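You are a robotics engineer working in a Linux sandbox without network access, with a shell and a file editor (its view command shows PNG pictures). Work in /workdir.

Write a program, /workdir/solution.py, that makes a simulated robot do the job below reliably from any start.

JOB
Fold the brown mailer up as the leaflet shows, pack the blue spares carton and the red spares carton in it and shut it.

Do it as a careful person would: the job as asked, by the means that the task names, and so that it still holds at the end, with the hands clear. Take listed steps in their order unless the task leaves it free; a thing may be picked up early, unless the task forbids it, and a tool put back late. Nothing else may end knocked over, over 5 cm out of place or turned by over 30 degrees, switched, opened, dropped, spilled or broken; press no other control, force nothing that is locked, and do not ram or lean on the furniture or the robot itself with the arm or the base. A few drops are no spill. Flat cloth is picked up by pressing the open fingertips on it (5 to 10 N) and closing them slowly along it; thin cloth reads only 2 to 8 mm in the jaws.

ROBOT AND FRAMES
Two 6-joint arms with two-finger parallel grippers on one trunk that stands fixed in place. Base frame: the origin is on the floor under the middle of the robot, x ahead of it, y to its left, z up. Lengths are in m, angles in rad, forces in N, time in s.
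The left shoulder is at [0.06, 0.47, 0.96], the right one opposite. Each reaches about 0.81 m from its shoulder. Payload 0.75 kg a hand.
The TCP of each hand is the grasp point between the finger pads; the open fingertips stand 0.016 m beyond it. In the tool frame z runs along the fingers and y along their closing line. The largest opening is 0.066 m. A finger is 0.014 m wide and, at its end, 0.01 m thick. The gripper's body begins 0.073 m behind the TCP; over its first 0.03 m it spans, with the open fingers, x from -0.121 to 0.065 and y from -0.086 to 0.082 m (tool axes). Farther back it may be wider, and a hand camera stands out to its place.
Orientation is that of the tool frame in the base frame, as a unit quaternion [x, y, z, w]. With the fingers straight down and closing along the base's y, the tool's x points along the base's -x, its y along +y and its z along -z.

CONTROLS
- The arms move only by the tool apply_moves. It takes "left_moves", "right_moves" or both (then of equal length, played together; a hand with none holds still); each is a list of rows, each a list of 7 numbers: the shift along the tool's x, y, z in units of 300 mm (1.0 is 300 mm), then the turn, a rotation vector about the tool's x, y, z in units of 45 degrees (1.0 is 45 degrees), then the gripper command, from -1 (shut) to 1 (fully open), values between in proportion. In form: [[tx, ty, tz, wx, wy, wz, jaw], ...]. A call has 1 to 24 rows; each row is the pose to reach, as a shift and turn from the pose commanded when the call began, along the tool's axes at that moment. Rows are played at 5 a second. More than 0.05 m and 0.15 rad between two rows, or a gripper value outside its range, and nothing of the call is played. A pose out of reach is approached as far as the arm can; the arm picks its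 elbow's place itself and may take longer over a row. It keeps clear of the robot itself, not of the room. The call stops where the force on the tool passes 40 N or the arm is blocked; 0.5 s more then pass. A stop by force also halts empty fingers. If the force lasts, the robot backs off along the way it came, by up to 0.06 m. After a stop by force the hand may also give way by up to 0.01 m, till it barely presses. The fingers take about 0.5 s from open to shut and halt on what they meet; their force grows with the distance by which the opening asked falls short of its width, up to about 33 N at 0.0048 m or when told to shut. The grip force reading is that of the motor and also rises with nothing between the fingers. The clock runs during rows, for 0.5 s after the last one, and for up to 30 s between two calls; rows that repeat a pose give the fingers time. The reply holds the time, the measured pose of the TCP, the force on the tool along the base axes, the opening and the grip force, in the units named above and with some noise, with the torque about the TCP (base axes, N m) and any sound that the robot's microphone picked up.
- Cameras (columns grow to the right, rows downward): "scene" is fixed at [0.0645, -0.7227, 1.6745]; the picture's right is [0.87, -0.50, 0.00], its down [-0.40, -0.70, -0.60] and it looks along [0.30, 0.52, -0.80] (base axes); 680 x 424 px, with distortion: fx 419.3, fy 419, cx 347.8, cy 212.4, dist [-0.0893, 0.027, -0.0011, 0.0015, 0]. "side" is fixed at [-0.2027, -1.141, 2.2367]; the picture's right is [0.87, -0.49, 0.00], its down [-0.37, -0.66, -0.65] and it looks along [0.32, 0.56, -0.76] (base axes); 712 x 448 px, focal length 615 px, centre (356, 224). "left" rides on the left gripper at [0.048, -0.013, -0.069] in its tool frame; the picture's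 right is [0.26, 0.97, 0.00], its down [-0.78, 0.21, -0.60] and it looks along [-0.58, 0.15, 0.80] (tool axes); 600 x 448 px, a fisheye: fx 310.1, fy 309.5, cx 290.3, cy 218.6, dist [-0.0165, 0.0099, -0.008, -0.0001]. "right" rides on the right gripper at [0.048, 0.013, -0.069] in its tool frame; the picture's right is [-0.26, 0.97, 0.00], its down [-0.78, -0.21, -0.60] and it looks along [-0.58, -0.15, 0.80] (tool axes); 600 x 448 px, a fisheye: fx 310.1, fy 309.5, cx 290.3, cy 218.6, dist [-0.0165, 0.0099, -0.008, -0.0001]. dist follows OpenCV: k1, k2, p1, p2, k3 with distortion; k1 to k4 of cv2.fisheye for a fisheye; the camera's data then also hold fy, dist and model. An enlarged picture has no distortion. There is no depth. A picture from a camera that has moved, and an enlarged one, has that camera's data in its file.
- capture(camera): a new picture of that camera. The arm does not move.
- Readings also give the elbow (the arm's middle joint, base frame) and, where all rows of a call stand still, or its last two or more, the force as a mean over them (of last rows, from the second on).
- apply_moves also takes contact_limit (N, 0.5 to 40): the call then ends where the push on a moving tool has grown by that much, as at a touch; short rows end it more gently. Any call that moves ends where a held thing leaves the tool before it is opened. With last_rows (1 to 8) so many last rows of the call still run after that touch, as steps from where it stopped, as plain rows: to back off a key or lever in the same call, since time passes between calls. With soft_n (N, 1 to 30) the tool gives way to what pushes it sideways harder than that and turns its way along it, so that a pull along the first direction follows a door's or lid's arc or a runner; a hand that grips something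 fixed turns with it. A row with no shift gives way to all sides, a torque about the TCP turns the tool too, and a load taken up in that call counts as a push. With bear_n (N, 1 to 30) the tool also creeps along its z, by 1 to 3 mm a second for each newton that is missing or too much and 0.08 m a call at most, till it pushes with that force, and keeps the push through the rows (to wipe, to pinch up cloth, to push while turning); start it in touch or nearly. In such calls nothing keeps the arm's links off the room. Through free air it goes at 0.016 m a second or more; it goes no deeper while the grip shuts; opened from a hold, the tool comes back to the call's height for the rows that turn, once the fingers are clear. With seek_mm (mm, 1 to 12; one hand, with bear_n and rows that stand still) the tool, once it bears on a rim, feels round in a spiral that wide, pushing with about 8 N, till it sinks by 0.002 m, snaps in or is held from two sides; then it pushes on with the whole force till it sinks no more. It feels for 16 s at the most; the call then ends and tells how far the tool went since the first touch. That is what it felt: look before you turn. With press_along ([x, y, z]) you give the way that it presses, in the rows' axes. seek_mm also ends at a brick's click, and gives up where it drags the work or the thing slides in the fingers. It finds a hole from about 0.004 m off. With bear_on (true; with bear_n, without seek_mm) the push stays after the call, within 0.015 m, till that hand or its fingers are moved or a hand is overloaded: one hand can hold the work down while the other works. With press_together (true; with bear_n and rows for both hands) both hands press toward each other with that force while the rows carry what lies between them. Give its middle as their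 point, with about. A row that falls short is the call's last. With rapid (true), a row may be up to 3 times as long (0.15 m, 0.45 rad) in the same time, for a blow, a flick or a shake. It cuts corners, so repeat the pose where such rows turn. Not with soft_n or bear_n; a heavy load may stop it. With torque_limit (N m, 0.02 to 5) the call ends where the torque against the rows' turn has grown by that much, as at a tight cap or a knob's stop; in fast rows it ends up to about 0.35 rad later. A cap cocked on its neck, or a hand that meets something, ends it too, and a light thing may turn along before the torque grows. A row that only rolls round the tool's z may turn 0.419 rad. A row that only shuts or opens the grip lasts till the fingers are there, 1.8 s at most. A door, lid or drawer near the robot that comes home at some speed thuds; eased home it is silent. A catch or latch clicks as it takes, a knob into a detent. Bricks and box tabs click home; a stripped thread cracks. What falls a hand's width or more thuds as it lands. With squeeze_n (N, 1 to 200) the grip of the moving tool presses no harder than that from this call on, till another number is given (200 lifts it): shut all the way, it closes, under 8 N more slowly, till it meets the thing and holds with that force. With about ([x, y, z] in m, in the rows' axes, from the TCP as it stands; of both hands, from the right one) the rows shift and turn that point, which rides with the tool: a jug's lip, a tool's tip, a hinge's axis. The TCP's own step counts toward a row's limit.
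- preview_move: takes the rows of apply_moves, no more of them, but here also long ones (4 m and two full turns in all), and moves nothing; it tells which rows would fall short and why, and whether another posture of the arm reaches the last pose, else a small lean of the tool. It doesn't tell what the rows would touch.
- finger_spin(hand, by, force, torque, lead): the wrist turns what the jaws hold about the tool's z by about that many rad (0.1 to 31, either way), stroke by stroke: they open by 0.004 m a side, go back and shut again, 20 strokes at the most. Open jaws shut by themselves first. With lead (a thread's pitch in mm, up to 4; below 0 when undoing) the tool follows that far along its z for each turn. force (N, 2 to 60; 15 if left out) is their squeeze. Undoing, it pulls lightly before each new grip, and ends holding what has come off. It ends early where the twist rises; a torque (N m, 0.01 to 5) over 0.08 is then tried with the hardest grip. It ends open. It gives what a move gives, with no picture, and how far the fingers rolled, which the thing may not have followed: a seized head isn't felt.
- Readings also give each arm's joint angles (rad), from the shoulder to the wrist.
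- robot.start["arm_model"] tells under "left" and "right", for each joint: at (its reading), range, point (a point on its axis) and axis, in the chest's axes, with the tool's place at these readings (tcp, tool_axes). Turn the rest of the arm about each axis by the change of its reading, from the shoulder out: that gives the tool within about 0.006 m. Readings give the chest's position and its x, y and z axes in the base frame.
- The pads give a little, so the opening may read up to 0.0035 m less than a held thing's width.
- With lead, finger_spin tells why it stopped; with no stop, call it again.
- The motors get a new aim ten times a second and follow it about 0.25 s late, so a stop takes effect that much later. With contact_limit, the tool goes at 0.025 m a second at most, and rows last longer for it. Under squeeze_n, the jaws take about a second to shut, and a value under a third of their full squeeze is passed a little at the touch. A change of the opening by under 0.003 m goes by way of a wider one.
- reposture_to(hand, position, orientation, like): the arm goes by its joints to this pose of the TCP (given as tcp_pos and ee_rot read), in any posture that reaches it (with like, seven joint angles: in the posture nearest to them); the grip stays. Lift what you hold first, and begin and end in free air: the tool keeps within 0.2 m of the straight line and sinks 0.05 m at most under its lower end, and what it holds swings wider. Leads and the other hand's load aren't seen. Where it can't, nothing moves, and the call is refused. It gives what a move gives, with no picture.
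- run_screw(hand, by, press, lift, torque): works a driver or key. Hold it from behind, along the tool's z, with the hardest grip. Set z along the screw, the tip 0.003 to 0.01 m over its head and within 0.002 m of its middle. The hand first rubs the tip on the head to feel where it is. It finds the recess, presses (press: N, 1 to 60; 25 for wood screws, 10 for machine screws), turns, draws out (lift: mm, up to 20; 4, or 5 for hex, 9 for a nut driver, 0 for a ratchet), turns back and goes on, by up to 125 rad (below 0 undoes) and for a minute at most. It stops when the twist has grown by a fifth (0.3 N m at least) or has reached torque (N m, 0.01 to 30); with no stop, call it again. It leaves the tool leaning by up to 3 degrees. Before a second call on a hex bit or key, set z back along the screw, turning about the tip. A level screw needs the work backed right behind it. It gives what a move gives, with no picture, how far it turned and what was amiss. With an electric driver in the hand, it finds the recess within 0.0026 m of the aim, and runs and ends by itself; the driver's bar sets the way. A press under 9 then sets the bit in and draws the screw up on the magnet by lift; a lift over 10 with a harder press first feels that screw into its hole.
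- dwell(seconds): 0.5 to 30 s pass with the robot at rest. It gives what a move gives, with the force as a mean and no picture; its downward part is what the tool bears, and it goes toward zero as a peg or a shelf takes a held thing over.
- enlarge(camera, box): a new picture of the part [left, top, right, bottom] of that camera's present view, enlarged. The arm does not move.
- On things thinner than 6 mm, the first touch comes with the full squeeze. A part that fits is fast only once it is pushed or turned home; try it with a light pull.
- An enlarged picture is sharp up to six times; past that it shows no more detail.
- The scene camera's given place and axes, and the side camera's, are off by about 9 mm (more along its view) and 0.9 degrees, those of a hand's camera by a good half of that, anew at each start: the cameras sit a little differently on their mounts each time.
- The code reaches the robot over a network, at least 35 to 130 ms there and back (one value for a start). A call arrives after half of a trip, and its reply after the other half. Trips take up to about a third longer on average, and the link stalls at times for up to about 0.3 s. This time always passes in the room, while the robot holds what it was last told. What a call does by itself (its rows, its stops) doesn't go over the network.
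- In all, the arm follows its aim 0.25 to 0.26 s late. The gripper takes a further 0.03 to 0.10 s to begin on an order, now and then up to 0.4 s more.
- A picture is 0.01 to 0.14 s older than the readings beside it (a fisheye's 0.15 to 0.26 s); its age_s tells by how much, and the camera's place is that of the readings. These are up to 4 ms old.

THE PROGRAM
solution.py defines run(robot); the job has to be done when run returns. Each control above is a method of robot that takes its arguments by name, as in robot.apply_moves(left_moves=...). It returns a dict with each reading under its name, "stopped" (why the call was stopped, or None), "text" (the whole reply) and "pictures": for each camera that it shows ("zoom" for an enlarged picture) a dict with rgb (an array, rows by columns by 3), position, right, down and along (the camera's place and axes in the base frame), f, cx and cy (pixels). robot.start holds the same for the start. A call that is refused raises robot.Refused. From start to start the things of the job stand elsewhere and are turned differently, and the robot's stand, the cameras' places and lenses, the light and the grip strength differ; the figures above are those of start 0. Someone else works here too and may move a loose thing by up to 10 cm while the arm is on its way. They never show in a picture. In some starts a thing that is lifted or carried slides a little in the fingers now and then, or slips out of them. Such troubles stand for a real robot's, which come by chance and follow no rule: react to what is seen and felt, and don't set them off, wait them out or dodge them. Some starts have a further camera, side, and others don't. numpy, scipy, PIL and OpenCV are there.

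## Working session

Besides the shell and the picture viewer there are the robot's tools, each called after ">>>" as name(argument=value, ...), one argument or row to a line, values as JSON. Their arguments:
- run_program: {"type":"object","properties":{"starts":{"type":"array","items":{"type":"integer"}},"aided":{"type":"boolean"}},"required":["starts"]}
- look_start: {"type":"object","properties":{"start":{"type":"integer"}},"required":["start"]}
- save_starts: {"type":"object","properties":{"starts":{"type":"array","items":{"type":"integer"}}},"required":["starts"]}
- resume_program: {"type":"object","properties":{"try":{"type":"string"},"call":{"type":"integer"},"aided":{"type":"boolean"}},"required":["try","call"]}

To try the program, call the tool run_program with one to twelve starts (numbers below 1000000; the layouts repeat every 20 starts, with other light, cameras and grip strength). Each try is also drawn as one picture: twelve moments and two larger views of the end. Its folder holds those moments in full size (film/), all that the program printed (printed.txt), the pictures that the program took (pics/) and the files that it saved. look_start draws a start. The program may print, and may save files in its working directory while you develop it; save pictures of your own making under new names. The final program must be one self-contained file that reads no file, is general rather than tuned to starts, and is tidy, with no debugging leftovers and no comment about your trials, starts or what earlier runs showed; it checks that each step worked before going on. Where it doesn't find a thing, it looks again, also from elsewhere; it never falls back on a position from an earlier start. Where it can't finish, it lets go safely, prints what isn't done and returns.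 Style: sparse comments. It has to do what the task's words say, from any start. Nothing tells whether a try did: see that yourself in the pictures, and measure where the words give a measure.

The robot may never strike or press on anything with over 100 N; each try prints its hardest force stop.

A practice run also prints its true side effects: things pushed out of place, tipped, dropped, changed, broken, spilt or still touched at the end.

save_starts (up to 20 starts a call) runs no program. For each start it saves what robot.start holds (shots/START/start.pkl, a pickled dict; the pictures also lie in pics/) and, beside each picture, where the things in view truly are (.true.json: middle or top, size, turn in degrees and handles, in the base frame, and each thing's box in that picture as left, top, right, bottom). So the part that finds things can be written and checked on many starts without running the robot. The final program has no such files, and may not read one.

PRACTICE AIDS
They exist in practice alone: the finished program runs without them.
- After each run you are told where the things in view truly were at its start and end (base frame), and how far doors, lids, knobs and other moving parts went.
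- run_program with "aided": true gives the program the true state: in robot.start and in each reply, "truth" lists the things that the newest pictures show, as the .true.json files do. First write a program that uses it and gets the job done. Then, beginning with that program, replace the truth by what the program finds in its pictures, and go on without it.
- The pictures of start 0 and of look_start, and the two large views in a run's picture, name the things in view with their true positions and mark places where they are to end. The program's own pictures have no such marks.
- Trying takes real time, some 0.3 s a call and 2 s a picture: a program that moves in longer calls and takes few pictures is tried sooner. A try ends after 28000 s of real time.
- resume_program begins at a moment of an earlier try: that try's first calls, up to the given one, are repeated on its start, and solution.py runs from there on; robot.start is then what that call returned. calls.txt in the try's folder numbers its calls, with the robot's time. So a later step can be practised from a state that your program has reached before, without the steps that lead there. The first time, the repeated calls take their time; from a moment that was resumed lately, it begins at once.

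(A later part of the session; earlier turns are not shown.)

```bash
cd /workdir; sed -n 240,480p src/f_fold.py; cat dev/t44.py dev/f.py dev/all.py dev/y4.py
```

```text
        self.stroke(side, [point(more, 1) for more in mores],
                    [point(more, 0.4) for more in mores[-3:4:-2]] + [point(mores[5], 0, 18)._replace(step=8)])

    def from_side(self, side, first):
        """Brings a nearly level finger in from beside the mailer."""
        shifted = lambda v, z: first._replace(tip=pose(p=self.base[:3, :3] @ [0, side * v, z]) @ first.tip)
        self.move({side: self.way_in(side, shifted(0.05, 0.1), shifted(0.04, 0.01)) + [first._replace(step=12)]})

    def fold_ear(self, wall, side, most, wait=0):
        """Pushes an ear round past square; the wall gives way a little, first forward and then back."""
        end = 1 if wall == 'back' else -1
        stands, rest = self.angle(wall, (wall + ' ear', side))

        def point(angle, force, gap=0.0):
            tilt = np.interp(angle, [0, 25, 45, 90, 130], [stands, min(stands + 8, 90), min(stands + 8, 90), 74, 68])
            reach = np.interp(angle, [70, 105, 140], [36, 18, 30])
            up, out = end * cosd(tilt) * U + sind(tilt) * Z, end * sind(tilt) * U - cosd(tilt) * Z
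            way = lambda a: side * cosd(a) * V - sind(a) * out
            spot = np.array([end * 51.5, side * 90, 1.5]) + 26 * up + reach * way(angle) + (1.5 + gap) * way(angle - 90)
            R = stance(-side * (86 + 4 * end), end * np.interp(angle, [80, 140], [0, 6]), -54 * side)
            return self.touch(spot, way(angle - 90), R, force * (1.5 * way(angle + 90) + 0.5 * (angle > 55) * unit(out + Z)))

        self.from_side(side, point(rest, 0, 12))
        self.move({side: [point(rest, 0)._replace(step=4)] + [point(a, 1) for a in np.r_[rest + 4:most:8, [most] * (4 + 5 * wait)]]})
        self.trace(side, 'ear', True)
        self.move({side: [point(a, 0.5 * (a > 110)) for a in np.arange(most - 10, 80, -10)] + [point(85, 0, 20)]})
        self.way_out[side] = [Waypoint(pose(p=self.base[:3, :3] @ [0, side * 0.04, 0.1]) @ self.arm[side].aim)]

    def right_wall(self, wall, side, v=82):
        """Pushes a wall that leans out upright again, and props it till the hand leaves."""
        end, R = 1 if wall == 'back' else -1, stance(-85 * side, 0, -58 * side)

        def point(angle, force, gap=0.0):
            way = lambda a: end * cosd(a) * U + sind(a) * Z
            spot = np.array([end * 51.5, side * v, 1.5]) + 34 * way(angle) + (4 + gap) * way(angle - 90)
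            return self.touch(spot, way(angle - 90), R, force * way(angle + 90))

        stands = min(float(self.angle(wall)), 76)
        self.from_side(side, point(stands, 0, 12))
        self.move({side: [point(a, 1.0)._replace(step=4) for a in (stands, 96, 96, 96)]})
        self.trace(side, 'right', True)
        self.way_out[side] = [point(80, 0)._replace(step=3), point(75, 0, 8), *self.way_out[side]]

    def hold_base(self, side, force=15):
        return self.press(side, -8, side * 31, stance(180, 8, -24 * side), force)

    def roll_side(self, side):
        """Pushes a lifted side wall up and its inner wall over, till the jaws straddle it; False if that lands on an end wall."""
        rest, out, u = self.angle(('outer', side), ('top', side), ('inner', side)), side * V, -14
        lean = lambda outer: stance(180, np.interp(outer, [50, 90], [4, 10]), -side * np.interp(outer, [50, 90], [6, 17]))
        overlap = self.bite(side, *side_links(side, rest, u), out, lean(rest[0]), 24, -42)
        way = []
        for outer in np.r_[rest[0]:91:6, 91]:
            bent = min((outer - rest[0]) / 12, 1)
            edge, angle = side_links(side, [outer, *(rest[1:] + bent * np.array([14, 11]))], u)
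            way.append(self.behind(edge, angle, out, np.interp(angle, [60, 90], [overlap, 24]), lean(outer), bent,
                                   np.interp(angle, [25, 75], [2.5, 0.3]), width=-42))
        self.move({side: [way[0]._replace(step=3)] + way[1:]})
        self.trace(side, 'outer up', True)
        way = [self.behind(*side_links(side, [91, top, np.interp(top, [15, 90], [11, 15])], u, 64.7 + 33), out, 0, lean(90), 2.2, width=-42)
               for top in np.r_[rest[1] + 24:70:10, 70]]
        self.move({side: way + [way[-1]]})
        self.trace(side, 'over', True)
        self.way_out[side] = [self.rise(side, 80)]
        return self.where(side)[2] < 62.5

    def astride_side(self, side, z, lean, width, force=3, outer=90):
        """Jaws astride a side wall that stands at the angle `outer`, the inner fingertip z mm up along it."""
        crease, R = np.array([0, side * 93.3, 1.5]), turn(side * U * np.radians(outer - 90))
        spot = np.array([-14, side * (95 - max(width, 10) / 2), z - sind(lean) * width / 2])
        return self.at(*(crease + R @ (spot - crease)), R @ stance(180, 10, -lean * side), width / 33 - 1, 3, -force * Z)

    def raise_side(self, side):
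        """Stands up a side wall that has sprung back with its inner wall hooked inward; False if the jaws land on an end wall."""
        way = [self.astride_side(side, 52, np.interp(outer, [55, 90], [6, 14]), 42, 0, outer)
               for outer in np.r_[self.angle(('outer', side)) - 8:90:5, 90]]
        self.move({side: self.way_in(side, *(way[0]._replace(tip=backed(way[0].tip, mm), step=20) for mm in (120, 30))) + way + way[-1:]})
        self.trace(side, 'raised', True)
        self.way_out[side] = [self.rise(side, 80)]
        return self.where(side)[2] < 56

    def pinch_side(self, side):
        """Goes down astride the side wall and strokes its tab home; False if no click was heard."""
        def stroke(width):
            self.move({side: [grip(26, 0, 14)] * 4 + [grip(26, 0, width)] * 2 + [grip(13, 0, width, 4 + 4 * (10.5 - width))] * 5})
            self.trace(side, 'pinch', True)
            return self.clicks > clicks

        grip, clicks = partial(self.astride_side, side), self.clicks
        self.move({side: [grip(*stage) for stage in ((58, 16, 42), (48, 12, 42), (38, 8, 39), (28, 4, 34), (23, 0, 28), (22, 0, 20))]})
        self.trace(side, 'astride', True)
        if not any(map(stroke, (10.5, 9.5))):
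            # While the back wall leans out, its ear keeps the tab above the slot.
            self.move({side: [grip(13, 0, 14)] * 3 + [grip(3, 0, 14, 14)]})
            self.right_wall('back', -side, 76)
            self.trace(side, 'propped')
            any(map(stroke, (10.5, 9.5, 8.8, 8)))
            self.go_home(-side)
        self.move({side: [grip(16, 0, 30, 0)] * 3 + [self.rise(side, 70, step=15)]})
        self.way_out[side] = [self.rise(side, 50)]
        return self.clicks > clicks

    def hold_front(self, side, facing=None, force=8):
        """The way to pinch the front wall and press it on the table."""
        front = min(float(self.angle('front')), 89)
        R, jaw = stance(facing or 90 * side, 90 - front, -8 * side), 0.1
        grip = lambda reach, *more, **rest: self.at(*links(np.array([-51.5, side * 12, 1.5]), -U, [reach], [front])[0], R, *more, **rest)
        way = self.way_in(side, grip(150, jaw), grip(80), grip(32, step=15))
        self.way_out[side] = [grip(32, jaw)] * 3 + self.way_out[side]
        return way + [grip(32)] + [grip(32, SHUT)] * 4 + [grip(32, push=-force * Z)]

    def hold_rim(self, side):
        return self.press(side, -22, side * 90, stance(90 * side, 0, -22 * side), 10, 57)

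    @property
    def slope(self):
        """The lid's angle to the table; any push from behind brings it a little past upright."""
        return max(self.angle('back', 'lid').sum(), 98)

    def astride_wing(self, side, slope, width, depth, push=(0, 0, 0), jaw=None):
        """Jaws from the side round the lid and its folded wing, the rear one on the lid."""
        hinge, up, out, R = lid_axes(slope)
        spot = hinge + side * (82 - depth) * V + 62 * up + (1.5 - width / 2) * out
        return self.at(*spot, R @ stance(90 * side, 0, -60 * side), width / 33 - 1 if jaw is None else jaw, 8, push)

    def fold_wing(self, side):
        """Pushes a wing round with the front finger, then pinches it flat on the lid."""
        slope, rest = self.slope, float(self.angle(('wing', side)))
        hinge, up, out, R = lid_axes(slope)
        R = R @ stance(90 * side, 0, -60 * side)
        way = lambda a: side * cosd(a) * V - sind(a) * out

        def point(angle, force, gap=0.0):
            reach, height = np.interp(angle, [70, 110], [37, 27]), np.interp(angle, [40, 110], [54, 62])
            spot = hinge + side * 82 * V + height * up + reach * way(angle) + (1.5 + gap) * way(angle - 90)
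            return self.touch(spot, way(angle - 90), R, force * way(angle + 90), -50 * np.sign(out @ R[:, 1]))

        self.from_side(side, point(rest, 0, 26))
        self.move({side: [point(rest, 0)._replace(step=5)] + [point(a, 1.5) for a in np.r_[rest + 4:118:8, 118]]})
        self.trace(side, 'wing', True)
        self.move({side: [self.astride_wing(side, slope, width, depth) for width, depth in
                          ((36, 16), (30, 20), (24, 24), (17, 27), (10, 28), (4, 28), (0, 28), (0, 28), (0, 28))]})
        self.trace(side, 'wing flat', True)
        self.angles.update(back=90.5, lid=slope - 90.5)
        self.way_out[side] = []

    def pinches_wing(self, side):
        """Whether the jaws are shut on two layers of card."""
        return 0.0035 < self.arm[side].width < 0.009 and self.where(side)[2] > 70

    def free_wing(self, side):
        """The way to draw the fingers off the pinched wing."""
        slope, tip = self.slope, self.arm[side].tip
        out = lid_axes(slope)[2]
        stages = ((10, 0), (20, 2), (30, 8), (42, 18), (48, 32), (48, 58)) if slope < 120 else ((9, 0), (9, 0), (12, 14), (12, 30), (6, 58))
        way = [Waypoint(pose(p=self.base[:3, :3] @ (side * back * V - (width - 5) / 2 * out) / 1000) @ tip, width / 33 - 1, 8)
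               for width, back in stages]
        self.way_out[side] = [way[-1]._replace(tip=pose(p=self.base[:3, :3] @ [0, side * 0.04, 0.015]) @ way[-1].tip, step=25)]
        return way

    def clamp(self, side, slope, push=(0, 0, 0)):
        return self.astride_wing(side, slope, 4, 28, push - 5 * Z, SHUT)

    def tilt_lid(self, side, slope):
        """Leans the lid by its pinched wing."""
        self.move({side: [self.clamp(side, a) for a in np.linspace(self.slope, slope, 10)]})
        self.angles.update(back=90.5, lid=slope - 90.5)

    def tuck_in(self, side, most):
        """Pushes the tuck round and lowers it behind the front wall, the other hand leading the lid by its wing."""
        start, rest = self.slope, float(self.angle('tuck'))
        way = lambda a: cosd(a) * U + sind(a) * Z

        def point(slope, angle, force, gap=0.0):
            hinge, up, _, _ = lid_axes(slope)
            heading = slope + angle
            spot = hinge + 99.8 * up - 28 * side * V + np.interp(angle, [30, 110], [37, 26]) * way(heading) + (1.5 + gap) * way(heading - 90)
            R = stance(90 * side, np.interp(heading, [170, 270], [0, 20]), -17 * side)
            return self.touch(spot, way(heading - 90), R, force * way(heading + 90), -60 * np.sign(R[0, 1]))

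        def lead(stages):
            points = [point(*stage) for stage in stages]
            self.move({side: points, -side: [self.clamp(-side, slope, -force * way(slope + angle + 90)) for slope, angle, force in stages]})

        first = point(start, rest, 0, 15)
        self.move({side: self.way_in(side, first._replace(tip=raised(first.tip, 40))) + [first._replace(step=12)]})
        lead([(start, rest, 0)] + [(start, a, np.interp(a, [rest, rest + 15, most], [0, 3, 4.5])) for a in np.r_[rest + 5:most:8, most]])
        self.trace(side, 'tuck', True)
        self.trace(-side, 'holder')
        lead([(slope, most, 4.5) for slope in np.linspace(start, 156, 12)] + [(156, most, 4.5)])
        self.trace(side, 'in', True)
        self.trace(-side, 'holder')
        lead([(156, most - 6, 2), (156, most - 14, 0), (156, most - 30, 0)])
        self.angles.update(back=90.5, lid=156 - 90.5, tuck=103)
        self.way_out[side] = [self.rise(side, 70)]

    def on_lid(self, side, slope, force):
        hinge, up, out, _ = lid_axes(slope)
        return self.touch(hinge + 80 * up + 1.5 * out + 10 * side * V, out, stance(90 * side, 0, -14 * side), -force * Z, step=6)

    def shut_lid(self, side):
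        """Keeps the lid down while the other hand lets go of its wing, then presses it home; gives the height reached."""
        start = self.slope
        first = self.on_lid(side, start, 0)
        self.move({side: self.way_in(side, first._replace(tip=raised(first.tip, 70))) + [first]})
        if self.arm[-side].jaw == SHUT:
            self.move({-side: self.free_wing(-side)})
            self.angles['wing', -side] = 101
            self.go_home(-side)
        self.trace(side, 'free', True)
        self.move({side: [self.on_lid(side, slope, 3) for slope in np.arange(start + 2, 181, 3)] + [self.on_lid(side, 181, 7)] * 15})
        self.trace(side, 'down', True)
        self.way_out[side] = [self.rise(side, 12, step=3), self.rise(side, 90)]
        return self.where(side)[2]


    def hold_lid(self, side):
        return self.press(side, -8, side * 28, stance(90 * side, 0, -26 * side), 11, 54)

    def push_front(self, side):
        """Pushes the shut box's front wall in at its top; gives the angle at which the finger came to rest."""
        R = stance(80 * side, 3, -22 * side)

        def point(angle, force, gap=0):
            return self.behind(*links(np.array([-51.5, side * 30, 1.5]), -U, [57.5], [angle]), -U, 15, R, force, 0, gap)

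        first = point(82, 0, 12)
        self.move({side: self.way_in(side, first._replace(tip=raised(first.tip, 70))) + [first._replace(step=12)]})
        self.move({side: [point(82, 0)._replace(step=4)] + [point(angle, 2.5) for angle in (85, 88, 91, *[93] * 8)]})
        self.trace(side, 'square', True)
        short = (inverse(self.base) @ point(90, 0).tip)[0, 3] * 1000 - self.where(side)[0]
        self.move({side: [point(88, 1), point(85, 0), first._replace(step=3)]})
        return 90 - np.degrees(short / 50)
import sys
src=open('/workdir/dev/dry2.py').read().rsplit('\nfor s in',1)[0].replace("if hh[0]<15:","if hh[0]<20:").replace("if j.last=='pinch_side': j.clicks+=1","pass")
sys.argv=['x','0']; exec(src)
Fake.start=pickle.load(open('/workdir/shots/0/start.pkl','rb'))
for x,y,yaw in((.37,.06,0),(.35,.04,-7),(.39,.08,7),(.35,.08,7),(.39,.04,-7)):
  for side in SIDES:
        J=j=Dev(Spy(Fake())); j.last=''; j.stage='%s'%((x,y,yaw,side),); j.place=np.array([x,y,np.radians(yaw)])
        j.angles={(n,s):a for n,a in LOCKED.items() for s in SIDES}|{'front':88,'back':84,'lid':5,('outer',side):52,('top',side):40,('inner',side):66}
        for s in SIDES: j.arm[s].q=j.arm[s].posture(j.home(s).tip); j.arm[s].aim=j.home(s).tip
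        try: j.move({-side:j.hold_base(-side)}); j.raise_side(side); j.go_home(-side); j.pinch_side(side); j.go_home(side)
        except Failed as e: print('FAILED',j.stage,j.last,e,LASTQ[0])
INV={v:k for k,v in KEYS.items()}
TRUE={}
def cstr(j):
    o=''
    for c in CARTONS:
        t=j.robot.truth.get(c+'sparescarton')
        if t: o+=' %s[%.0f %.0f %.0f %.0f t%s]'%(c[0],*np.array(t['centre'])*1000,t['yaw'],t.get('tilt'))
    return o
class Dev(Job):
    k=0; fakes={}
    def trace(j,side,tag,pic=False):
        if DRY: return
        if pic:
            j.k+=1; mine=tag in('slid','grasp','carry')
            watch(j,'w%03d'%j.k,at=j.where(side) if mine else None,size=.3 if mine else .45)
        sa(j,side,tag+(cstr(j) if pic and mine else ''))
    def observe(j,*sides,unsure={}):
        if DRY:
            j.sights=[]
            for n,(a,b) in unsure.items(): j.angles[n]=j.fake(n)
            return True
        j.k+=1; watch(j,'w%03d'%j.k,size=.5); before=(dict(j.angles),j.place); t=_time.process_time()
        ok=super().observe(*sides,unsure=unsure); name='o%03d'%j.k; T=j.robot.truth
        for s,x in zip(sides,j.sights): cv2.imwrite(name+NAME[s][0]+'.png',x.lens['rgb'][:,:,::-1])
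        pickle.dump(([(x.lens,x.pose) for x in j.sights],before[0],before[1],j.table,T,unsure,set(j.locked)),open(name+'.pkl','wb'))
        m=T.get('brownmailer'); err=' err %.0f %.0f %.0f'%(*((np.array(m['centre'][:2])-j.place[:2])*1000),np.degrees(wrap(np.radians(m['yaw']+90)-j.place[2])))+(' TILT%s'%m['tilt'] if m['tilt'] else '') if m else ''
        show=[n for n in KEYS.values() if n not in j.locked or abs(T.get(INV[n],{'now':j.angles[n]})['now']-j.angles[n])>5]
        log('##',name,j.robot.n,'OK' if ok else 'BAD','%.2f'%j.share,'at',(j.place*[1000,1000,57.3]).round().astype(int).tolist(),'moved',(apart(before[1],j.place)*[1000,1000,57.3]).round().astype(int).tolist(),err,' '.join('%s=%d%s'%(INV[n],round(a),'(%d)'%T[INV[n]]['now'] if INV[n] in T and abs(T[INV[n]]['now']-a)>3.5 else '') for n,a in sorted([(n,j.angles.get(n,0)) for n in show],key=lambda x:INV[x[0]]) if abs(a)>2.5 or abs(T.get(INV[n],{'now':0})['now'])>3.5))
        return ok
    def note_carton(j,colour,sights):
        if DRY:
            if colour not in j.packed: j.cartons.setdefault(colour,TRUE[colour])
            return True
        ok=super().note_carton(colour,sights); t=j.robot.truth.get(colour+'sparescarton'); j.k+=1
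        if len(sights)==1: cv2.imwrite('c%03d.png'%j.k,sights[0].lens['rgb'][:,:,::-1])
        pickle.dump(([(x.lens,x.pose) for x in sights],colour,j.place,j.table,dict(j.angles),t),open('c%03d.pkl'%j.k,'wb'))
        log('   c%03d'%j.k,colour,ok,*((('in' if colour in j.packed else ''),({**j.cartons,**j.packed}[colour]*[1000,1000,57.3]).round(),)if ok else()),'true',t and (np.array(t['centre'])*1000,t['yaw'],t.get('tilt')))
        return ok
    def go(j,first=None,last=None):
        steps=[s for _,s in j.steps()]; names=[s.__name__ for s in steps]
        for s in steps[names.index(first) if first else 0:names.index(last)+1 if last else None]:
            if s.__name__ not in(first,'get_ready'): save(j,s.__name__)
            log('==',s.__name__)
            try: s()
            except Failed as e:
                log('FAILED',str(e),'t',j.robot.t); print('FAILED',s.__name__,e)
                with suppress(Failed): j.stand_clear()
                return False
        log('DONE t',j.robot.t,'calls',j.robot.n); return True
for _n in('drag','shift','slide_to','stow','find_carton','lift_lid','lift_front','fold_front','fold_back','fold_ear','right_wall','lift_side','roll_side','pinch_side','fold_wing','tuck_in','shut_lid','push_front','raise_side'):
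    def _w(n):
        f=getattr(Job,n)
        def g(j,*a): log(' >',n,*[(x*1000 if x.ndim==1 else 'f%d/l%d'%(np.degrees(np.arctan2(-x[1,0],-x[0,0])),np.degrees(np.arcsin(-x[2,0])))) if isinstance(x,np.ndarray) else x for x in a]); return f(j,*a)
        return g
    setattr(Dev,_n,_w(_n))
def dev(robot,run,name):
    j=load(robot,Dev,run,name); j.sights=[]
    for k,v in dict(locked=set(),cartons={},packed={},hold=None).items(): j.__dict__.setdefault(k,v)
    return j

_above=Arm.above
def _ab(a,tip,h):
    log('   detour',a.name,tip[:3,3]*1000); return _above(a,tip,h)
Arm.above=_ab
def run(robot):
    j=begin(robot,Dev); j.go()
save=lambda *a:None
class Faulty(Dev):
    step=''; done=(); fault=None
    def once(j,name):
        if j.fault[0]==name and j.step==j.fault[1] and not j.done: j.done=True; log('!!!! FAULT',j.fault); return True
    def bring(j,goal):
        if j.once('moved'):
            d=np.array(j.fault[2])*[.001,.001,np.pi/180]; super().bring(goal+d); j.place=j.place-d
        else: super().bring(goal)
    def drag(j,goal):
        if j.once('blank'): j.place=j.place-np.array(j.fault[2])*[.001,.001,np.pi/180]
        super().drag(goal)
    def shift(j,goal):
        if j.once('box'): j.place=j.place-np.array(j.fault[2])*[.001,.001,np.pi/180]
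        super().shift(goal)
    def stow(j,c,h,v):
        if j.once('carton'): j.cartons[c]=j.cartons[c]-np.array(j.fault[2])*[.001,.001,np.pi/180]
        super().stow(c,h,v)
    def move(j,ways,carrying=False):
        if carrying and len(ways[RIGHT])>5 and (j.fault[0]!='drop' or len(j.packed)==j.fault[3]) and j.once('drop'):
            w=ways[RIGHT][:j.fault[2]]; super().move({RIGHT:w},True); super().move({RIGHT:[Waypoint(jaw=OPEN)]*4+[Waypoint(jaw=SHUT)]*4}); j.arm[RIGHT].rebase(); return False
        return super().move(ways,carrying)
    def tuck_in(j,side,most):
        if j.once('short'): most=60
        super().tuck_in(side,most)
    def trace(j,side,tag,pic=False):
        super().trace(side,tag,pic)
        if tag==j.fault[-1] and j.once('stop'):
            for a in j.arm.values(): a.astray=True
            raise Stopped('injected')
def run(robot):
    j=begin(robot,Faulty); t=[t for t in robot.start['truth'] if t['name']=='brown mailer'][0]['centre']
    F={(.338,.092):('blank','start_back',(60,-70,10)),(.308,.064):('moved','raise_back',(20,-70,0)),(.404,.206):('box','pack',(-50,50,0)),
       (.354,.132):('carton','pack',(-40,70,20)),(.316,.060):('drop','pack',8,0),(.386,.131):('drop','pack',14,1),(.351,.015):('short','shut'),
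       (.434,.153):('stop','shut','tuck'),(.347,.131):('stop','lock_right','over'),(.394,.075):('moved','turn_in_wing',(0,70,0)),(.370,.008):('stop','shut','free')}
    j.fault=F[min(F,key=lambda k:np.hypot(k[0]-t[0],k[1]-t[1]))]; steps=j.steps()
    def wrap_(s):
        def f(): j.step=s.__name__; s()
        f.__name__=s.__name__; return f
    j.steps=lambda:[(w,wrap_(s)) for w,s in steps]
    j.go()
```

```bash
cd /workdir; cat src/h_run.py
```

```text
# ---------------------------------------------------------------- the job

# Where both arms reach best for each stage of the work.
LID_PLACE, FRONT_PLACE, WORK_PLACE, PACK_PLACE, ASIDE_PLACE, SHUT_PLACE = np.array(
    [(0.355, 0.135, 20), (0.385, 0.125, 20), (0.37, 0.06, 0), (0.35, 0.07, 45), (0.34, 0.06, 0), (0.375, 0.06, 8)]) * [1, 1, np.pi / 180]
TURNING_SPOT, BLANK_MIDDLE = np.array([0.425, 0.125]), np.array([0.038, 0, 0])
LOCKED = {'outer': 89.5, 'top': 81.5, 'inner': 98, 'front ear': 89.5, 'back ear': 89.5}
ENDS = ('back', 'front')
STANDING = 68


def stages(place, goal):
    """The places on the way to a goal; a blank that faces the wrong way is first turned round in the open."""
    yaw, way = wrap(place[2]), []
    while abs(yaw) > 0.75 and abs(yaw - goal[2]) > 0.4:
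        yaw -= np.clip(yaw - goal[2], -0.95, 0.95)
        way.append(np.r_[TURNING_SPOT - (turn([0, 0, yaw]) @ BLANK_MIDDLE)[:2], yaw])
    return way + [goal]


def places_between(start, goal, z):
    change = apart(start, goal)
    return [flat_pose(*(start + change * share), z) for share in np.linspace(0, 1, int(np.linalg.norm(change * [1, 1, 0.2]) / 0.012) + 3)]


def swept(route, angles, more=np.zeros((0, 3))):
    """Points of the table that the mailer, and further points that go with it, pass over."""
    skin = np.vstack([PATTERN.skin(PATTERN.fold(np.eye(4), angles)), more])
    return np.vstack([carry(frame, skin[skin[:, 2] < 0.025])[:, :2] for a, b in zip(route, route[1:]) for frame in places_between(a, b, 0)])


def folding_room():
    fingers = np.mgrid[-0.036:0.01:0.008, -0.28:0.281:0.008, 0:1].reshape(3, -1).T
    upright = dict(front=80, back=80)
    return np.vstack([swept([LID_PLACE, FRONT_PLACE], {}), swept([FRONT_PLACE, WORK_PLACE], upright),
                      swept([WORK_PLACE] * 2, upright, fingers)])


class Job(Packer):
    """The steps in their order, each checked and tried again where it did not take."""

    def __init__(self, robot):
        super().__init__(robot)
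        self.hold = None

    def until(self, done, attempt, trouble, tries=4):
        for _ in range(tries):
            if done():
                return
            try:
                attempt()
            except Stopped as why:
                self.trace(LEFT, 'STOPPED %s' % why, True)
                self.stand_clear()
                self.look(*SIDES, doubtful=True)
        if not done():
            raise Failed(trouble)

    def stand_clear(self):
        """Lets go of whatever is held or pressed, and takes the hands up and home."""
        self.hold, self.way_out = None, {side: [] for side in SIDES}
        for side in SIDES:
            self.arm[side].forget_plan()
        for side in sorted(SIDES, key=lambda side: -self.arm[side].tip[2, 3]):
            arm = self.arm[side]
            ease = [Waypoint(jaw=min((arm.width + 0.012) / 0.033 - 1, OPEN))] * 4
            for way in (ease, [Waypoint(arm.above(arm.aim, self.table + 0.14), step=15)]):
                with suppress(Stopped):
                    self.move({side: way})
                arm.forget_plan()
            self.go_home(side)

    def look(self, *sides, unsure={}, doubtful=False):
        """Observes with these hands; if that fails, with all loose creases in doubt and from other places."""
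        if not doubtful and self.observe(*sides, unsure=unsure):
            return
        doubt = {name: (angle - 30, angle + 30) for name, angle in self.angles.items() if name not in self.locked}
        for shift in ((0, 0, 0), (0, 0.03, 0.06), (0.06, 0.04, 0.03), (0, 0.08, 0.1)):
            self.move({side: [Waypoint(pose(p=np.multiply(shift, [1, side, 1])) @ self.home(side).tip, OPEN, None), Waypoint()] for side in sides})
            if self.observe(*sides, unsure={**doubt, **unsure}):
                return
        raise Failed('the mailer could not be made out')

    def back_off(self, side, unsure={}):
        self.go_home(side)
        self.look(side, unsure=unsure)

    def let_go(self):
        if self.hold:
            side, self.hold = self.hold[0], None
            self.go_home(side)
            self.look(*SIDES)

    def secure(self, place, side, grip):
        """Has one hand hold the mailer by this grip, near the place where the next stroke needs it."""
        def holds():
            return (self.hold and self.hold[:2] == (side, grip.__name__)
                    and near(self.place, self.hold[2], 10, 6) and near(self.place, place, 22, 8))

        def take_hold():
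            handing_over = self.hold and self.hold[0] == -side and grip == self.hold_side and near(self.place, place, 22, 8)
            if not handing_over:
                self.let_go()
                self.bring(place)
            self.hold = (side, grip.__name__, self.place)
            self.move({side: grip(side)})
            if handing_over:
                self.go_home(-side)
            self.look(-side)

        self.until(holds, take_hold, 'the mailer could not be held')

    # ------------------------------------------------------------ moving things about

    def bring(self, goal):
        """Slides the mailer to a place; each further try is content with a little less."""
        misses = []

        def move_on():
            route = [self.place, *stages(self.place, goal)]
            self.make_room(route)
            if near(self.place, route[0], 10, 5):
                self.shift(goal) if self.angle('front') > STANDING else self.drag(route[1])
                self.look(*SIDES)
                misses.extend(route[1:] if len(route) == 2 else [])

        self.until(lambda: near(self.place, goal, 8 + 2 * len(misses), 3 + len(misses) / 2), move_on, 'the mailer could not be moved', 11)

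    def make_room(self, route):
        """Slides the cartons out of the mailer's way and over to the right hand; gives how many slides that took."""
        room = cKDTree(np.vstack([swept(route, self.angles)] + ([] if self.locked else [folding_room()])))
        clear = lambda spots: room.query(spots)[0] > 0.052
        within = lambda spots: self.from_right(spots) < 0.705
        handy = lambda spots, slack=0: (self.from_right(spots) < 0.665 + slack) & (spots[..., 1] < slack - 0.05)
        for colour in CARTONS:
            if colour not in self.packed and not self.note_carton(colour, self.sights) and colour not in self.cartons:
                self.find_carton(colour)
        for count in range(7):
            wishes = []
            for colour, place in self.cartons.items():
                in_way = room.query(carton_points(colour, place, 0)[:, :2])[0].min() < 0.009
                afar = self.from_right(place[:2]) > 0.72
                wishes += [(colour, wanted) for wanted, due in (
                    (lambda spots: clear(spots) & handy(spots), in_way or not handy(place[:2], 0.025)),
                    (lambda spots: clear(spots) & within(spots), in_way or afar), (within, afar), (clear, in_way)) if due]
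            if not any(self.slide(*wish) for wish in wishes):
                break
            self.look(*SIDES)
        return count

    def drag(self, goal):
        """Slides the blank with two hands: on its side walls, or for a turn on whatever lies left and right.

        The blank lags behind the pads, so they go only as far as they will stay on card.
        """
        frames = places_between(self.place, goal, self.table)
        spots = mirrored([(0, 184), (0, 122), (-85, 68)] + ([] if self.angles else [(80, 68), (180, 60), (235, 40)]))
        tracks = np.stack([carry(frame, np.pad(spots, ((0, 0), (0, 1)), constant_values=3.5) / 1000) for frame in frames], 1)
        some, skin = np.linspace(0, len(frames) - 1, 3).astype(int), PATTERN.skin(PATTERN.fold(np.eye(4), self.angles))
        things = [carry(frames[k], np.vstack([skin[skin[:, 2] > 0.01], Z])) for k in some]
        paths, stances = {}, {}
        for side in (RIGHT, LEFT):
            own = sorted(tracks, key=lambda track: -side * track[:, 1].mean())[:len(tracks) // 2]
            for path in sorted(own, key=self.arm[side].digs_in):
                paths[side], stances[side] = path, self.pad_stance(side, path[some], things)
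                if stances[side] is not None:
                    break
            else:
                raise Failed('the mailer lies out of reach')
            things = [np.vstack([points, carry(on_top(path[k], stances[side]), HULL * 1.15)]) for points, k in zip(things, some)]
        self.move({side: self.way_in(side, *(Waypoint(backed(on_top(paths[side][0], stances[side]), mm), SHUT) for mm in (120, 60)))
                   for side in SIDES})
        last = max(k for k in range(len(frames))
                   if PATTERN.panel_at(carry(inverse(frames[int(0.7 * k)]), [path[k] for path in paths.values()])).min() >= 0)
        self.press_along({side: path[:last + 1] for side, path in paths.items()}, stances, 8)
        self.place = self.place + apart(self.place, goal) * last / (len(frames) - 1)
        self.go_home(*SIDES)

    def shift(self, goal):
        """Slides the box by its pinched front wall."""
        walls = [carry(flat_pose(*place, 0), [-0.05, 0, 0])[:2] for place in (self.place, goal)]
        side = RIGHT if np.linalg.norm(walls - self.arm[RIGHT].shoulder[:2], axis=1).max() < 0.6 else LEFT
        if side == LEFT:
            self.move({RIGHT: [Waypoint(pose(p=(0, -0.14, 0)) @ self.home(RIGHT).tip)]})
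        self.move({side: self.hold_front(side, -90, 2)})
        if self.arm[side].width > 0.0005:
            moves = [frame @ inverse(self.base) for frame in places_between(self.place, goal, self.table)]
            tips = [T @ self.arm[side].aim for T in moves]
            self.move({side: [Waypoint(B, push=0.7 * unit((B - A)[:3, 3] + 1e-9) - 2 * Z) for A, B in zip(tips, tips[1:])]})
            self.way_out[side] = [point._replace(tip=moves[-1] @ point.tip) for point in self.way_out[side]]
            self.place = self.place + apart(self.place, goal)
        self.go_home(side)
        self.go_home(-side)

    # ------------------------------------------------------------ the leaflet's steps

    def get_ready(self):
        self.find_blank()
        self.calibrate()
        self.go_home(*SIDES)
        self.look(*SIDES)
        self.make_room([self.place, *stages(self.place, LID_PLACE)])

    def start_back(self):
        def attempt():
            self.secure(LID_PLACE, RIGHT, self.hold_middle)
            self.lift_lid()
            self.angles = dict(back=0, lid=2, tuck=0) | self.angles
            self.back_off(LEFT, {'back': (-2, 45)})

        self.until(lambda: self.angle('back') > 19, attempt, 'the back wall would not lift')

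    def raise_front(self):
        def attempt():
            self.secure(FRONT_PLACE, LEFT, self.hold_rear)
            if self.angle('front') < 18:
                self.lift_front()
            else:
                self.fold_front(146, 8)
                self.angles |= {('front ear', side): -14 for side in SIDES}
            self.angles.setdefault('front', 0)
            self.back_off(RIGHT, {'front': (-2, 100)})

        self.until(lambda: self.angle('front') > STANDING, attempt, 'the front wall would not stand', 8)

    def raise_back(self):
        def attempt():
            self.secure(FRONT_PLACE, RIGHT, self.hold_side)
            self.fold_back(155, 6)
            self.angles |= {('back ear', side): -12 for side in SIDES} | dict(lid=4)
            self.back_off(LEFT, {'back': (10, 100)})

        self.until(lambda: self.angle('back') > STANDING, attempt, 'the back wall would not stand')

    def turn_in_ears(self, sides=SIDES):
        def attempt():
            self.secure(WORK_PLACE, -side, self.hold_side)
            if self.angle(wall) < 50:
                raise Failed('the %s wall has sunk' % wall)
            self.fold_ear(wall, side, 158, 3)
            self.back_off(side, {wall: (55, 95), (wall + ' ear', side): (-20, 115)})

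        for side in sides:
            for wall in ENDS:
                self.until(lambda: self.angle((wall + ' ear', side)) > 78, attempt, 'an ear would not stay in')

    def square_ends(self):
        def attempt():
            self.secure(WORK_PLACE, LEFT, self.hold_side)
            self.right_wall(wall, RIGHT)
            self.back_off(RIGHT, {wall: (55, 95)})

        for wall in ENDS:
            self.until(lambda: self.angle(wall) > 82.5, attempt, 'the %s wall would not stand upright' % wall)

    def lock_side(self, side):
        outer, top, inner = (('outer', side), ('top', side), ('inner', side))

        def lift():
            self.lift_side(side)
            self.angles = {outer: 0, top: 3, inner: 1} | self.angles
            self.back_off(side, {outer: (-2, 45)})

        def roll():
            astride = self.raise_side(side) if self.angle(top, inner).sum() > 75 else self.roll_side(side)
            sprung = {top: 40, inner: 66} if astride else {top: 15, inner: 25}
            self.hold, self.angles = None, self.angles | sprung | {outer: 52}
            self.go_home(-side)
            clicked = astride and self.pinch_side(side)
            self.angles |= {(name, side): angle for name, angle in LOCKED.items()}
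            self.go_home(side)
            if not clicked:
                self.look(*SIDES, unsure={outer: (35, 95)})
            if self.angle(outer) > 80:
                self.angles |= {(name, side): angle for name, angle in LOCKED.items()}
                self.locked |= {(name, side) for name in LOCKED}
                self.look(*SIDES)
            else:
                self.angles |= sprung
                self.look(*SIDES, unsure={top: (0, 90), inner: (0, 100)})

        def attempt():
            self.secure(WORK_PLACE, -side, self.hold_base)
            roll() if self.angle(outer) > 10 else lift()

        self.until(lambda: outer in self.locked, attempt, 'the %s wall would not lock' % NAME[side], 8)

    def lock_right(self):
        self.lock_side(RIGHT)

    def lock_left(self):
        self.lock_side(LEFT)
        self.angles['front'] = 88
        self.locked.add('front')

    def fetch(self, colour):
        """Slides a carton to where the right hand can pick it, or at least reach it."""
        things, start = self.obstacles(colour), self.cartons[colour][:2]
        high, low = cKDTree(things[things[:, 2] > self.table + 0.07, :2]), cKDTree(things[:, :2])

        def handy(spots):
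            return ((self.from_right(spots) < 0.565) & (high.query(spots)[0] > 0.125)
                    & (low.query(spots)[0] > 0.065) & (np.linalg.norm(spots - start, axis=1) > 0.02))

        return (self.slide(colour, handy)
                or self.slide(colour, lambda spots: self.from_right(spots) < min(self.from_right(start) - 0.04, 0.7)))

    def slot(self):
        """The place along the box for a carton: the end that the other has left free."""
        return next((np.copysign(32, -place[1]) for place in self.packed.values()), 32)

    def pack(self):
        def attempt():
            self.bring(PACK_PLACE)
            for colour in list(self.cartons):
                heading = self.plan_pick(colour, self.slot())
                if heading is not None:
                    self.stow(colour, heading, self.slot())
                    break
            else:
                if not any(self.fetch(colour) for colour in list(self.cartons)):
                    self.bring(ASIDE_PLACE)
                    if not self.make_room([ASIDE_PLACE, PACK_PLACE]):
                        raise Failed('a carton is out of reach')
            self.look(*SIDES)

        self.until(lambda: len(self.packed) == len(CARTONS), attempt, 'the cartons could not be packed', 14)

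    def turn_in_wing(self):
        def attempt():
            self.secure(SHUT_PLACE, RIGHT, self.hold_front)
            self.fold_wing(LEFT)
            self.move({LEFT: [Waypoint()] * 15})
            least = 75 if self.pinches_wing(LEFT) else 0
            self.move({LEFT: self.free_wing(LEFT)})
            self.angles[wing] = 100
            self.back_off(LEFT, {wing: (least, 125)})

        wing = ('wing', LEFT)
        self.until(lambda: self.angle(wing) > 92, attempt, 'the left wing would not stay in')

    def catch_wing(self):
        """Folds the right wing flat on the lid and keeps both pinched, to lead the lid by."""
        def attempt():
            if self.slope < 105 and self.angle('tuck') < 15:
                self.secure(SHUT_PLACE, LEFT, self.hold_front)
            else:
                self.secure(self.place, LEFT, self.hold_rim)
            self.fold_wing(RIGHT)
            if not self.pinches_wing(RIGHT):
                self.move({RIGHT: self.free_wing(RIGHT)})
                self.back_off(RIGHT, {wing: (0, 125)})

        wing = ('wing', RIGHT)
        self.until(lambda: self.pinches_wing(RIGHT), attempt, 'the right wing could not be folded')
        self.angles[wing], self.hold = 172, None
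        self.go_home(LEFT)

    def tow(self, goal):
        """Slides the box by its pinched lid and wing."""
        grip = self.astride_wing(RIGHT, self.slope, 4, 28, -Z, SHUT)
        self.move({RIGHT: [grip._replace(tip=frame @ inverse(self.base) @ grip.tip) for frame in places_between(self.place, goal, self.table)]})
        self.place = self.place + apart(self.place, goal)
        self.move({RIGHT: [self.clamp(RIGHT, self.slope)] * 2})
        self.look(LEFT)

    def shut(self):
        def lead_in():
            self.catch_wing()
            self.tilt_lid(RIGHT, 130)
            self.look(LEFT)
            if not near(self.place, SHUT_PLACE, 18, 7):
                self.tow(SHUT_PLACE)
            self.tuck_in(LEFT, 118)
            self.back_off(LEFT, {'tuck': (-20, 115)})

        def press_home():
            heights.append(self.shut_lid(LEFT))
            self.angles.update(lid=90, tuck=90)
            self.go_home(LEFT)
            self.look(*SIDES, unsure={'lid': (20, 95), 'tuck': (-20, 115)})

        def attempt():
            # A lid that no hand leads stays down only if its tuck is in.
            tucked = self.angle('lid') > 56 and (self.angle('tuck') > 88 or self.arm[RIGHT].jaw != SHUT)
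            press_home() if tucked else lead_in()

        heights = [np.inf]
        self.until(lambda: heights[-1] < 66 and self.angle('lid') > 76, attempt, 'the lid would not stay shut', 7)

    def square_front(self):
        """Pushes back the front wall, which the tuck has pressed outward on its way in."""
        def attempt():
            self.secure(self.place, LEFT, self.hold_lid)
            reached.append(self.push_front(RIGHT))
            self.go_home(RIGHT)
            self.let_go()

        reached = [0]
        self.until(lambda: reached[-1] > 84 and self.angle('lid') > 76, attempt, 'the front wall would not close up')

    def steps(self):
        return [('find the flat mailer', self.get_ready), ('start the back wall', self.start_back),
                ('raise the front wall', self.raise_front), ('raise the back wall', self.raise_back),
                ('turn in the ears', self.turn_in_ears), ('square the front and back walls', self.square_ends),
                ('lock the right wall', self.lock_right), ('lock the left wall', self.lock_left),
                ('pack the cartons', self.pack), ('turn in the left wing', self.turn_in_wing),
                ('shut the lid', self.shut), ('close up the front wall', self.square_front)]


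def run(robot):
    job = Job(robot)
    steps = job.steps()
    for k, (_, step) in enumerate(steps):
        try:
            step()
        except Failed as why:
            print('Given up: %s. Not done: %s.' % (why, ', '.join(words for words, _ in steps[k:])))
            if job.place is not None:
                with suppress(Failed):
                    job.stand_clear()
            return
    print('The mailer is folded, packed and shut.')
```

```bash
cd /workdir; cat dev/dry2.py; cat dev/h.py; cat dev/mk.sh dev/fin.sh dev/s.sh dev/ll.sh dev/ed.py
```

```text
"""dry run of the whole job on saved starts. usage: dry2.py start [v]"""
import sys,json,glob
A=sys.argv[1:]; sys.argv=sys.argv[:1]; __name__='x'
exec(open('/workdir/dev/dry.py').read())
def truth(s):
    T={}
    for f in glob.glob('/workdir/shots/%d/**/*.true.json'%s,recursive=True):
        d=json.load(open(f)); d=d if isinstance(d,list) else d.get('things',d)
        for t in d: T[t['name']]=t
    return T
def fake(j,n):
    k=n if isinstance(n,str) else n[0]; a=j.angles.get(n,0)
    return {'back':25 if a<16 else 86 if a<50 else 76 if j.angles.get(('back ear',RIGHT),0)<50 or j.last=='fold_ear' else 87,'front':30 if a<16 else 87 if j.last!='fold_ear' else 72,'front ear':96,'back ear':93,'outer':18,'wing':101,'tuck':103,'lid':90}[k]
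Dev.fake=fake; Dev.capture=Dev.see=lambda *a:None
VERB='v' in A; _play=play; _log=log
def log(*a):
    if a[0]==' >': J.last=a[1]
    if 'STOPPED' in str(a[:2]): print(a)
    if a[0]=='   detour': a=a+(J.stage,J.last)
    if VERB or a[0] in('FAILED',) or a[1] in('slide_to','stow') or (a[1]=='drag' and abs(wrap(J.place[2]))>.75): print('  #',*[np.round(x).astype(int).tolist() if isinstance(x,np.ndarray) else round(x,2) if isinstance(x,float) else x for x in a if np.ndim(x)<2])
def quiet(j,rows,**o):
    n=max(len(j.arm[s].trace) for s in rows); hh=(999,)
    for k in list(range(0,n,2))+[n-1]:
        cur={s:(j.arm[s].trace[min(k,len(j.arm[s].trace)-1)] if s in rows and j.arm[s].trace else (j.arm[s].q,j.arm[s].jaw)) for s in SIDES}
        T={s:j.arm[s].forward(cur[s][0]+j.arm[s].offsets) for s in SIDES}
        if np.linalg.norm(T[1][:3,3]-T[-1][:3,3])<.33: hh=min(hh,hh_gap(T[LEFT],cur[LEFT][1],T[RIGHT],cur[RIGHT][1]))
    for s in rows:
        for q,_ in j.arm[s].trace[::2]:
            P=carry(j.arm[s].forward(q+j.arm[s].offsets)@TO_TIP,HULL); m=np.min(P[P[:,2]<.843,0],initial=1)
            if m<.183: print('  BENCH',NAME[s],round(m,3),j.stage,j.last); break
    if hh[0]<15: print('  HH',hh,j.stage,j.last,list(rows))
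    for s in rows:
        a=j.arm[s]; a.sent=rows[s][-1][0] if rows[s][-1] else a.sent; a.joints=a.q.copy(); a.reading=a.forward(a.q); a.width=(a.jaw+1)*.033; a.trace=[]
    return True
def play2(j,rows,*aa,**o):
    r=(_play if VERB and (len(A)<3 or j.stage in A[2:]) else quiet)(j,rows)
    for s in rows:
        if j.arm[s].jaw==SHUT: j.arm[s].width=.005 if j.last!='stow' else .037
    if j.last=='pinch_side': j.clicks+=1
    return r
Hands.play=play2; play=play2
_stow=Dev.stow
def stow(j,c,h,v):
    _stow(j,c,h,v); j.packed[c]=np.r_[-.01,v/1000,0]; del j.cartons[c]
Dev.stow=stow
LASTQ=[None]; _solve=Arm.solve
def solve(a,tip,q):
    r=_solve(a,tip,q); LASTQ[0]=(a.name,tip[:3,3].round(3).tolist(),np.degrees(r[0]).round().astype(int).tolist(),round(r[1],4)); return r
Arm.solve=solve
def _tr(j,side,tag,pic=False):
    if 'STOPPED' in tag: print('  STOPPED',j.stage,j.last,LASTQ[0]); raise Failed(tag)
Dev.trace=_tr
_ps=Folder.pad_stance
def pad_stance(j,side,path,*a):
    R=_ps(j,side,path,*a)
    if R is not None and side==LEFT and len(path)==3 and 'p' in A: print('     pad',NAME[side],path[[0,-1],:2].round(2).tolist(),'facing %d lean %d'%(np.degrees(np.arctan2(-R[1,0],-R[0,0])),np.degrees(np.arcsin(-R[2,0]))))
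    return R
Folder.pad_stance=pad_stance
def main(s,moved=None):
    global J
    T=truth(s); Fake.start=pickle.load(open('/workdir/shots/%d/start.pkl'%s,'rb')); J=j=Dev(Spy(Fake())); j.last=''; j.stage='get_ready'
    for c in CARTONS: t=T[c+' spares carton']; TRUE[c]=np.r_[t['centre'][:2],np.radians(t['yaw'])]
    M=T['brown mailer']; j.place=np.r_[M['centre'][:2],wrap(np.radians(M['yaw']+90))]
    j.find_blank=j.calibrate=lambda:None; print('start',s,j.place.round(2),*[TRUE[c].round(2) for c in CARTONS])
    for _,st in j.steps():
        j.stage=st.__name__
        if VERB: print('==',j.stage)
        try: st()
        except Failed as e:
            import traceback; tb=traceback.extract_tb(e.__traceback__)
            print('  FAILED',j.stage,j.last,e,[(t.name,t.lineno) for t in tb if t.name not in('main','g','until','attempt')][-6:],LASTQ[0]); break
for s in (range(20) if A[0]=='all' else [int(x) for x in A[0].split(',')]): main(s)
# ---- dev harness
import pickle, time as _time
LOG=open('log.txt','a')
def log(*a):
    f=lambda x: np.round(x,1).tolist() if isinstance(x,np.ndarray) else (round(float(x),2) if isinstance(x,(float,np.floating)) else x)
    print(*[f(x) for x in a],file=LOG,flush=True)
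SHORT={'front wall':'F','back wall':'B','lid':'Lid','tuck flap':'T','lid tuck':'T','left':'l','right':'r','front ear':'FE','back ear':'BE','outer wall':'O','wall top':'Tp','inner wall':'I','lid wing':'W'}
def short(n):
    n=n.replace('brown mailer ','')
    for k in sorted(SHORT,key=len,reverse=True): n=n.replace(k,SHORT[k])
    return n.replace(' ','')
class Spy:
    def __init__(s,robot): s.job=None; s.r=robot; s.start=robot.start; s.Refused=robot.Refused; s.n=0; s.truth={}; s.pics=[]; s.t=0; s.tt=-1; s.moved=True
    def __getattr__(s,name):
        def call(**kw):
            s.n+=1; r=getattr(s.r,name)(**kw); s.t=r.get('time',s.t)
            if r.get('truth'):
                if s.t!=s.tt and name in('capture','enlarge') and s.moved: s.truth={}; s.moved=False
                if name in('capture','enlarge'): s.truth.update({short(t['name']):t for t in r['truth']})
                else: s.truth={short(t['name']):t for t in r['truth']}; s.moved=True
            if name=='enlarge' and 'heard' in r['text']: log('   HEARD in enlarge',s.n); s.job.clicks+=1
            if name in('apply_moves','reposture_to'):
                extra=[l for l in r['text'].split('\n') if not l.startswith(('stops so far','time','left_','right_','chest','left joints','right joints'))]
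                if extra: log('   TEXT',s.n,' | '.join(extra)[:300])
            return r
        return call
def tstr(job):
    T=job.robot.truth; m=T.get('brownmailer')
    out=' '.join('%s=%d'%(k,round(t['now'])) for k,t in sorted(T.items()) if 'now' in t and abs(t['now'])>1.5)
    if m and job.place is not None:
        out+='  | box err %.0f %.0f %.1f tilt %s'%(*((np.array(m['centre'][:2])-job.place[:2])*1000),np.degrees(wrap(np.radians(m['yaw']+90)-job.place[2])),m['tilt'])
    return out
def watch(job,name,at=None,size=0.5,cam='scene'):
    at=getattr(job,'focus',(30,0,50)) if at is None else at; size=getattr(job,'size',size)
    S=job.cams[cam]; P=carry(job.base,np.array(at)/1000); uv=S.pixels(P); w=size*S.focal/np.linalg.norm(P-S.pose[:3,3])/2
    Hh,W=S.light.shape
    p=job.robot.enlarge(camera=cam,box=[int(b) for b in (max(0,uv[0]-w),max(0,uv[1]-w*.62),min(W,uv[0]+w),min(Hh,uv[1]+w*.62))])['pictures']['zoom']
    cv2.imwrite(name+'.png',p['rgb'][:,:,::-1]); job.lastpic=name
def hand(job,side,name):
    S=job.see(side); cv2.imwrite(name+'.png',S.lens['rgb'][:,:,::-1]); pickle.dump((S.lens,S.pose,job.robot.truth,job.place,job.table),open(name+'.pkl','wb')); log('##',name,job.robot.n,tstr(job)); return S
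def st(job,side,tag=''):
    a=job.arm[side]; B=job.base[:3,:3]
    log('  ',tag,a.name[0],'tip',job.where(side),'err',B.T@(a.tip-a.aim)[:3,3]*1000,'F',B.T@a.force,'w',a.width*1000,'q',np.degrees(a.joints).round().astype(int).tolist())
def sa(job,side,tag=''):
    a=job.arm[side]; B=job.base[:3,:3]
    log('  ',job.__dict__.pop('lastpic',''),tag,a.name[0],job.where(side),'e',B.T@(a.tip-a.aim)[:3,3]*1000,'w',a.width*1000,'g',job.reply.get(a.name+'_finger_force'),tstr(job))
def snap(job):
    m=job.robot.truth.get('brownmailer')
    if m: job.place=np.array([*m['centre'][:2],np.radians(m['yaw']+90)])
def save(job,name):
    d={k:v for k,v in job.__dict__.items() if k not in('robot','arm','cams','sights')}; d['way_out']={s:[tuple(p) for p in w] for s,w in job.way_out.items()}
    pickle.dump((d,{s:a.__dict__ for s,a in job.arm.items()},{k:c.lens for k,c in job.cams.items()},job.robot.n),open('ck_'+name+'.pkl','wb')); log('CHECKPOINT',name,'call',job.robot.n,'t',job.robot.t)
def begin(robot,cls):
    job=cls(Spy(robot)); job.robot.job=job; job.cams={k:Sight(p) for k,p in robot.start['pictures'].items()}; return job
def load(robot,cls,run,name):
    import glob
    d,arms,cams,n=pickle.load(open(glob.glob('/workdir/runs/%s*/ck_%s.pkl'%(run,name))[0],'rb'))
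    job=cls.__new__(cls); job.__dict__.update(d); job.robot=Spy(robot); job.robot.n=n; job.robot.job=job; job.arm={}
    for s,a in arms.items(): job.arm[s]=Arm.__new__(Arm); job.arm[s].push=np.zeros(3); job.arm[s].astray=False; job.arm[s].__dict__.update(a)
    job.way_out={s:[Waypoint(*p) for p in w] for s,w in d.get('way_out',{1:[],-1:[]}).items()}
    job.cams={k:Sight(p) for k,p in cams.items()}; return job
KEYS={'F':'front','B':'back','Lid':'lid','T':'tuck'}
for _s,_c in((LEFT,'l'),(RIGHT,'r')):
    for _k,_n in dict(FE='front ear',BE='back ear',O='outer',Tp='top',I='inner',W='wing').items(): KEYS[_c+_k]=(_n,_s)
def tang(job):
    for k,t in job.robot.truth.items():
        if k in KEYS: job.angles[KEYS[k]]=t['now']
def loc(job,name,*sides):
    S=[]
    for s in sides:
        S.append(job.see(s)); tang(job); cv2.imwrite(name+NAME[s][0]+'.png',S[-1].lens['rgb'][:,:,::-1])
    pickle.dump(([(x.lens,x.pose) for x in S],dict(job.angles),job.place,job.table,job.robot.truth),open(name+'.pkl','wb'))
    free=[n for n in ('back',) if job.angles.get(n,0)>5 and 'B' not in job.robot.truth]; best=None
    for b in ((0,-12,12) if free else (0,)):
        A=lambda x:{**job.angles,**{n:job.angles[n]+b+a for n,a in zip(free,x[3:])}}
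        build=lambda x:(PATTERN.fold(flat_pose(*(job.place+x[:3]),job.table),A(x)),[None]*len(S))
        d,_=refine(S,build,[.01,.01,.08]+[8]*len(free),(20,12,8,5,3)); g=[agreement(x,build(d)[0]) for x in S]
        if best is None or sum(a for a,_ in g)>best[0]: best=(sum(a for a,_ in g),d,A(d),g)
    _,d,job.angles,g=best; d=d[:3]; job.place=job.place+d
    log('##',name,job.robot.n,'moved',d*[1000,1000,57.3],g,'back',job.angles.get('back',0.),tstr(job))
DRY=False
def look(j,name,*sides):
    loc(j,name,*sides)
def chain(B,L,T,r=209.5):
    p=np.array([51.5,1.5]); a=0
    for ang,ln in ((B,58.1),(L,99.8),(T,51.6)):
        a+=ang; d=min(ln,r); p=p+d*np.array([cosd(a),sind(a)]); r-=d
        if r<=0: break
    return p,a
def touch(j,P,n,R,force=0,step=30,jaw=None):
    n=np.array(n,float); k=R.T@n
    tip=np.array(P)+1.5*n+R@np.array([7*np.tanh(k[0]*6),9*np.tanh(k[1]*6),0])
    return j.at(*tip,R,jaw,step,-force*n)
def run_way(j,side,way,n=4,tag=''):
    for k in range(0,len(way),n):
        j.move({side:way[k:k+n]}); sa(j,side,tag)
def sweep(*a): pass
#!/bin/bash
cd /workdir; cat src/[a-y]_*.py dev/h.py dev/f.py dev/$1.py > solution.py; python3 -c "import ast;ast.parse(open('solution.py').read())"; date
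#!/bin/bash
# builds the final program
cd /workdir; cat src/[a-y]_*.py | grep -v 'self\.trace(' | sed 's/except Stopped as why:$/except Stopped:/' > solution.py; python3 -c "import ast;ast.parse(open('solution.py').read())"; python3 -m pyflakes solution.py 2>/dev/null; wc -l solution.py; date
#!/bin/bash
for d in $(ls -d /workdir/runs/$1*); do echo "$(basename $d): $(grep -E '^ >|^==|^FAILED|^DONE|stopped|BAD|TILT[0-9][0-9]' $d/log.txt | grep -v 'held thing left' | sed -E 's/^ > ([a-z_]+).*/\1/; s/^== (.*)/[\1]/; s/.*TEXT ([0-9]+) (stopped[^(]*\([a-z ]*\): [a-z ]{0,30}).*/<\1 \2>/; s/^## (o[0-9]+).*BAD.*/BAD:\1/; s/^## (o[0-9]+).*(TILT[0-9]+).*/\2/' | uniq -c | awk '{c=$1; $1=""; printf "%s%s", $0, (c>1? "*" c : "")}')"; done
#!/bin/bash
# usage: ll.sh run [width] [from-regex]
d=$(ls -d /workdir/runs/$1* | head -1); echo $d; if [ -n "$3" ]; then sed -n "/$3/,\$p" $d/log.txt; else cat $d/log.txt; fi | grep -v CHECKPOINT | cut -c1-${2:-200}; tail -4 $d/printed.txt
def sub(f,a,b,n=1):
    s=open('/workdir/src/'+f).read(); assert s.count(a)>=1,(f,a)
    if n==1: assert s.count(a)==1,(f,a,s.count(a))
    open('/workdir/src/'+f,'w').write(s.replace(a,b))
def cut(f,a,b,new):
    s=open('/workdir/src/'+f).read(); i=s.index(a); k=s.index(b,i) if b else len(s)
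    open('/workdir/src/'+f,'w').write(s[:i]+new+s[k:])
```

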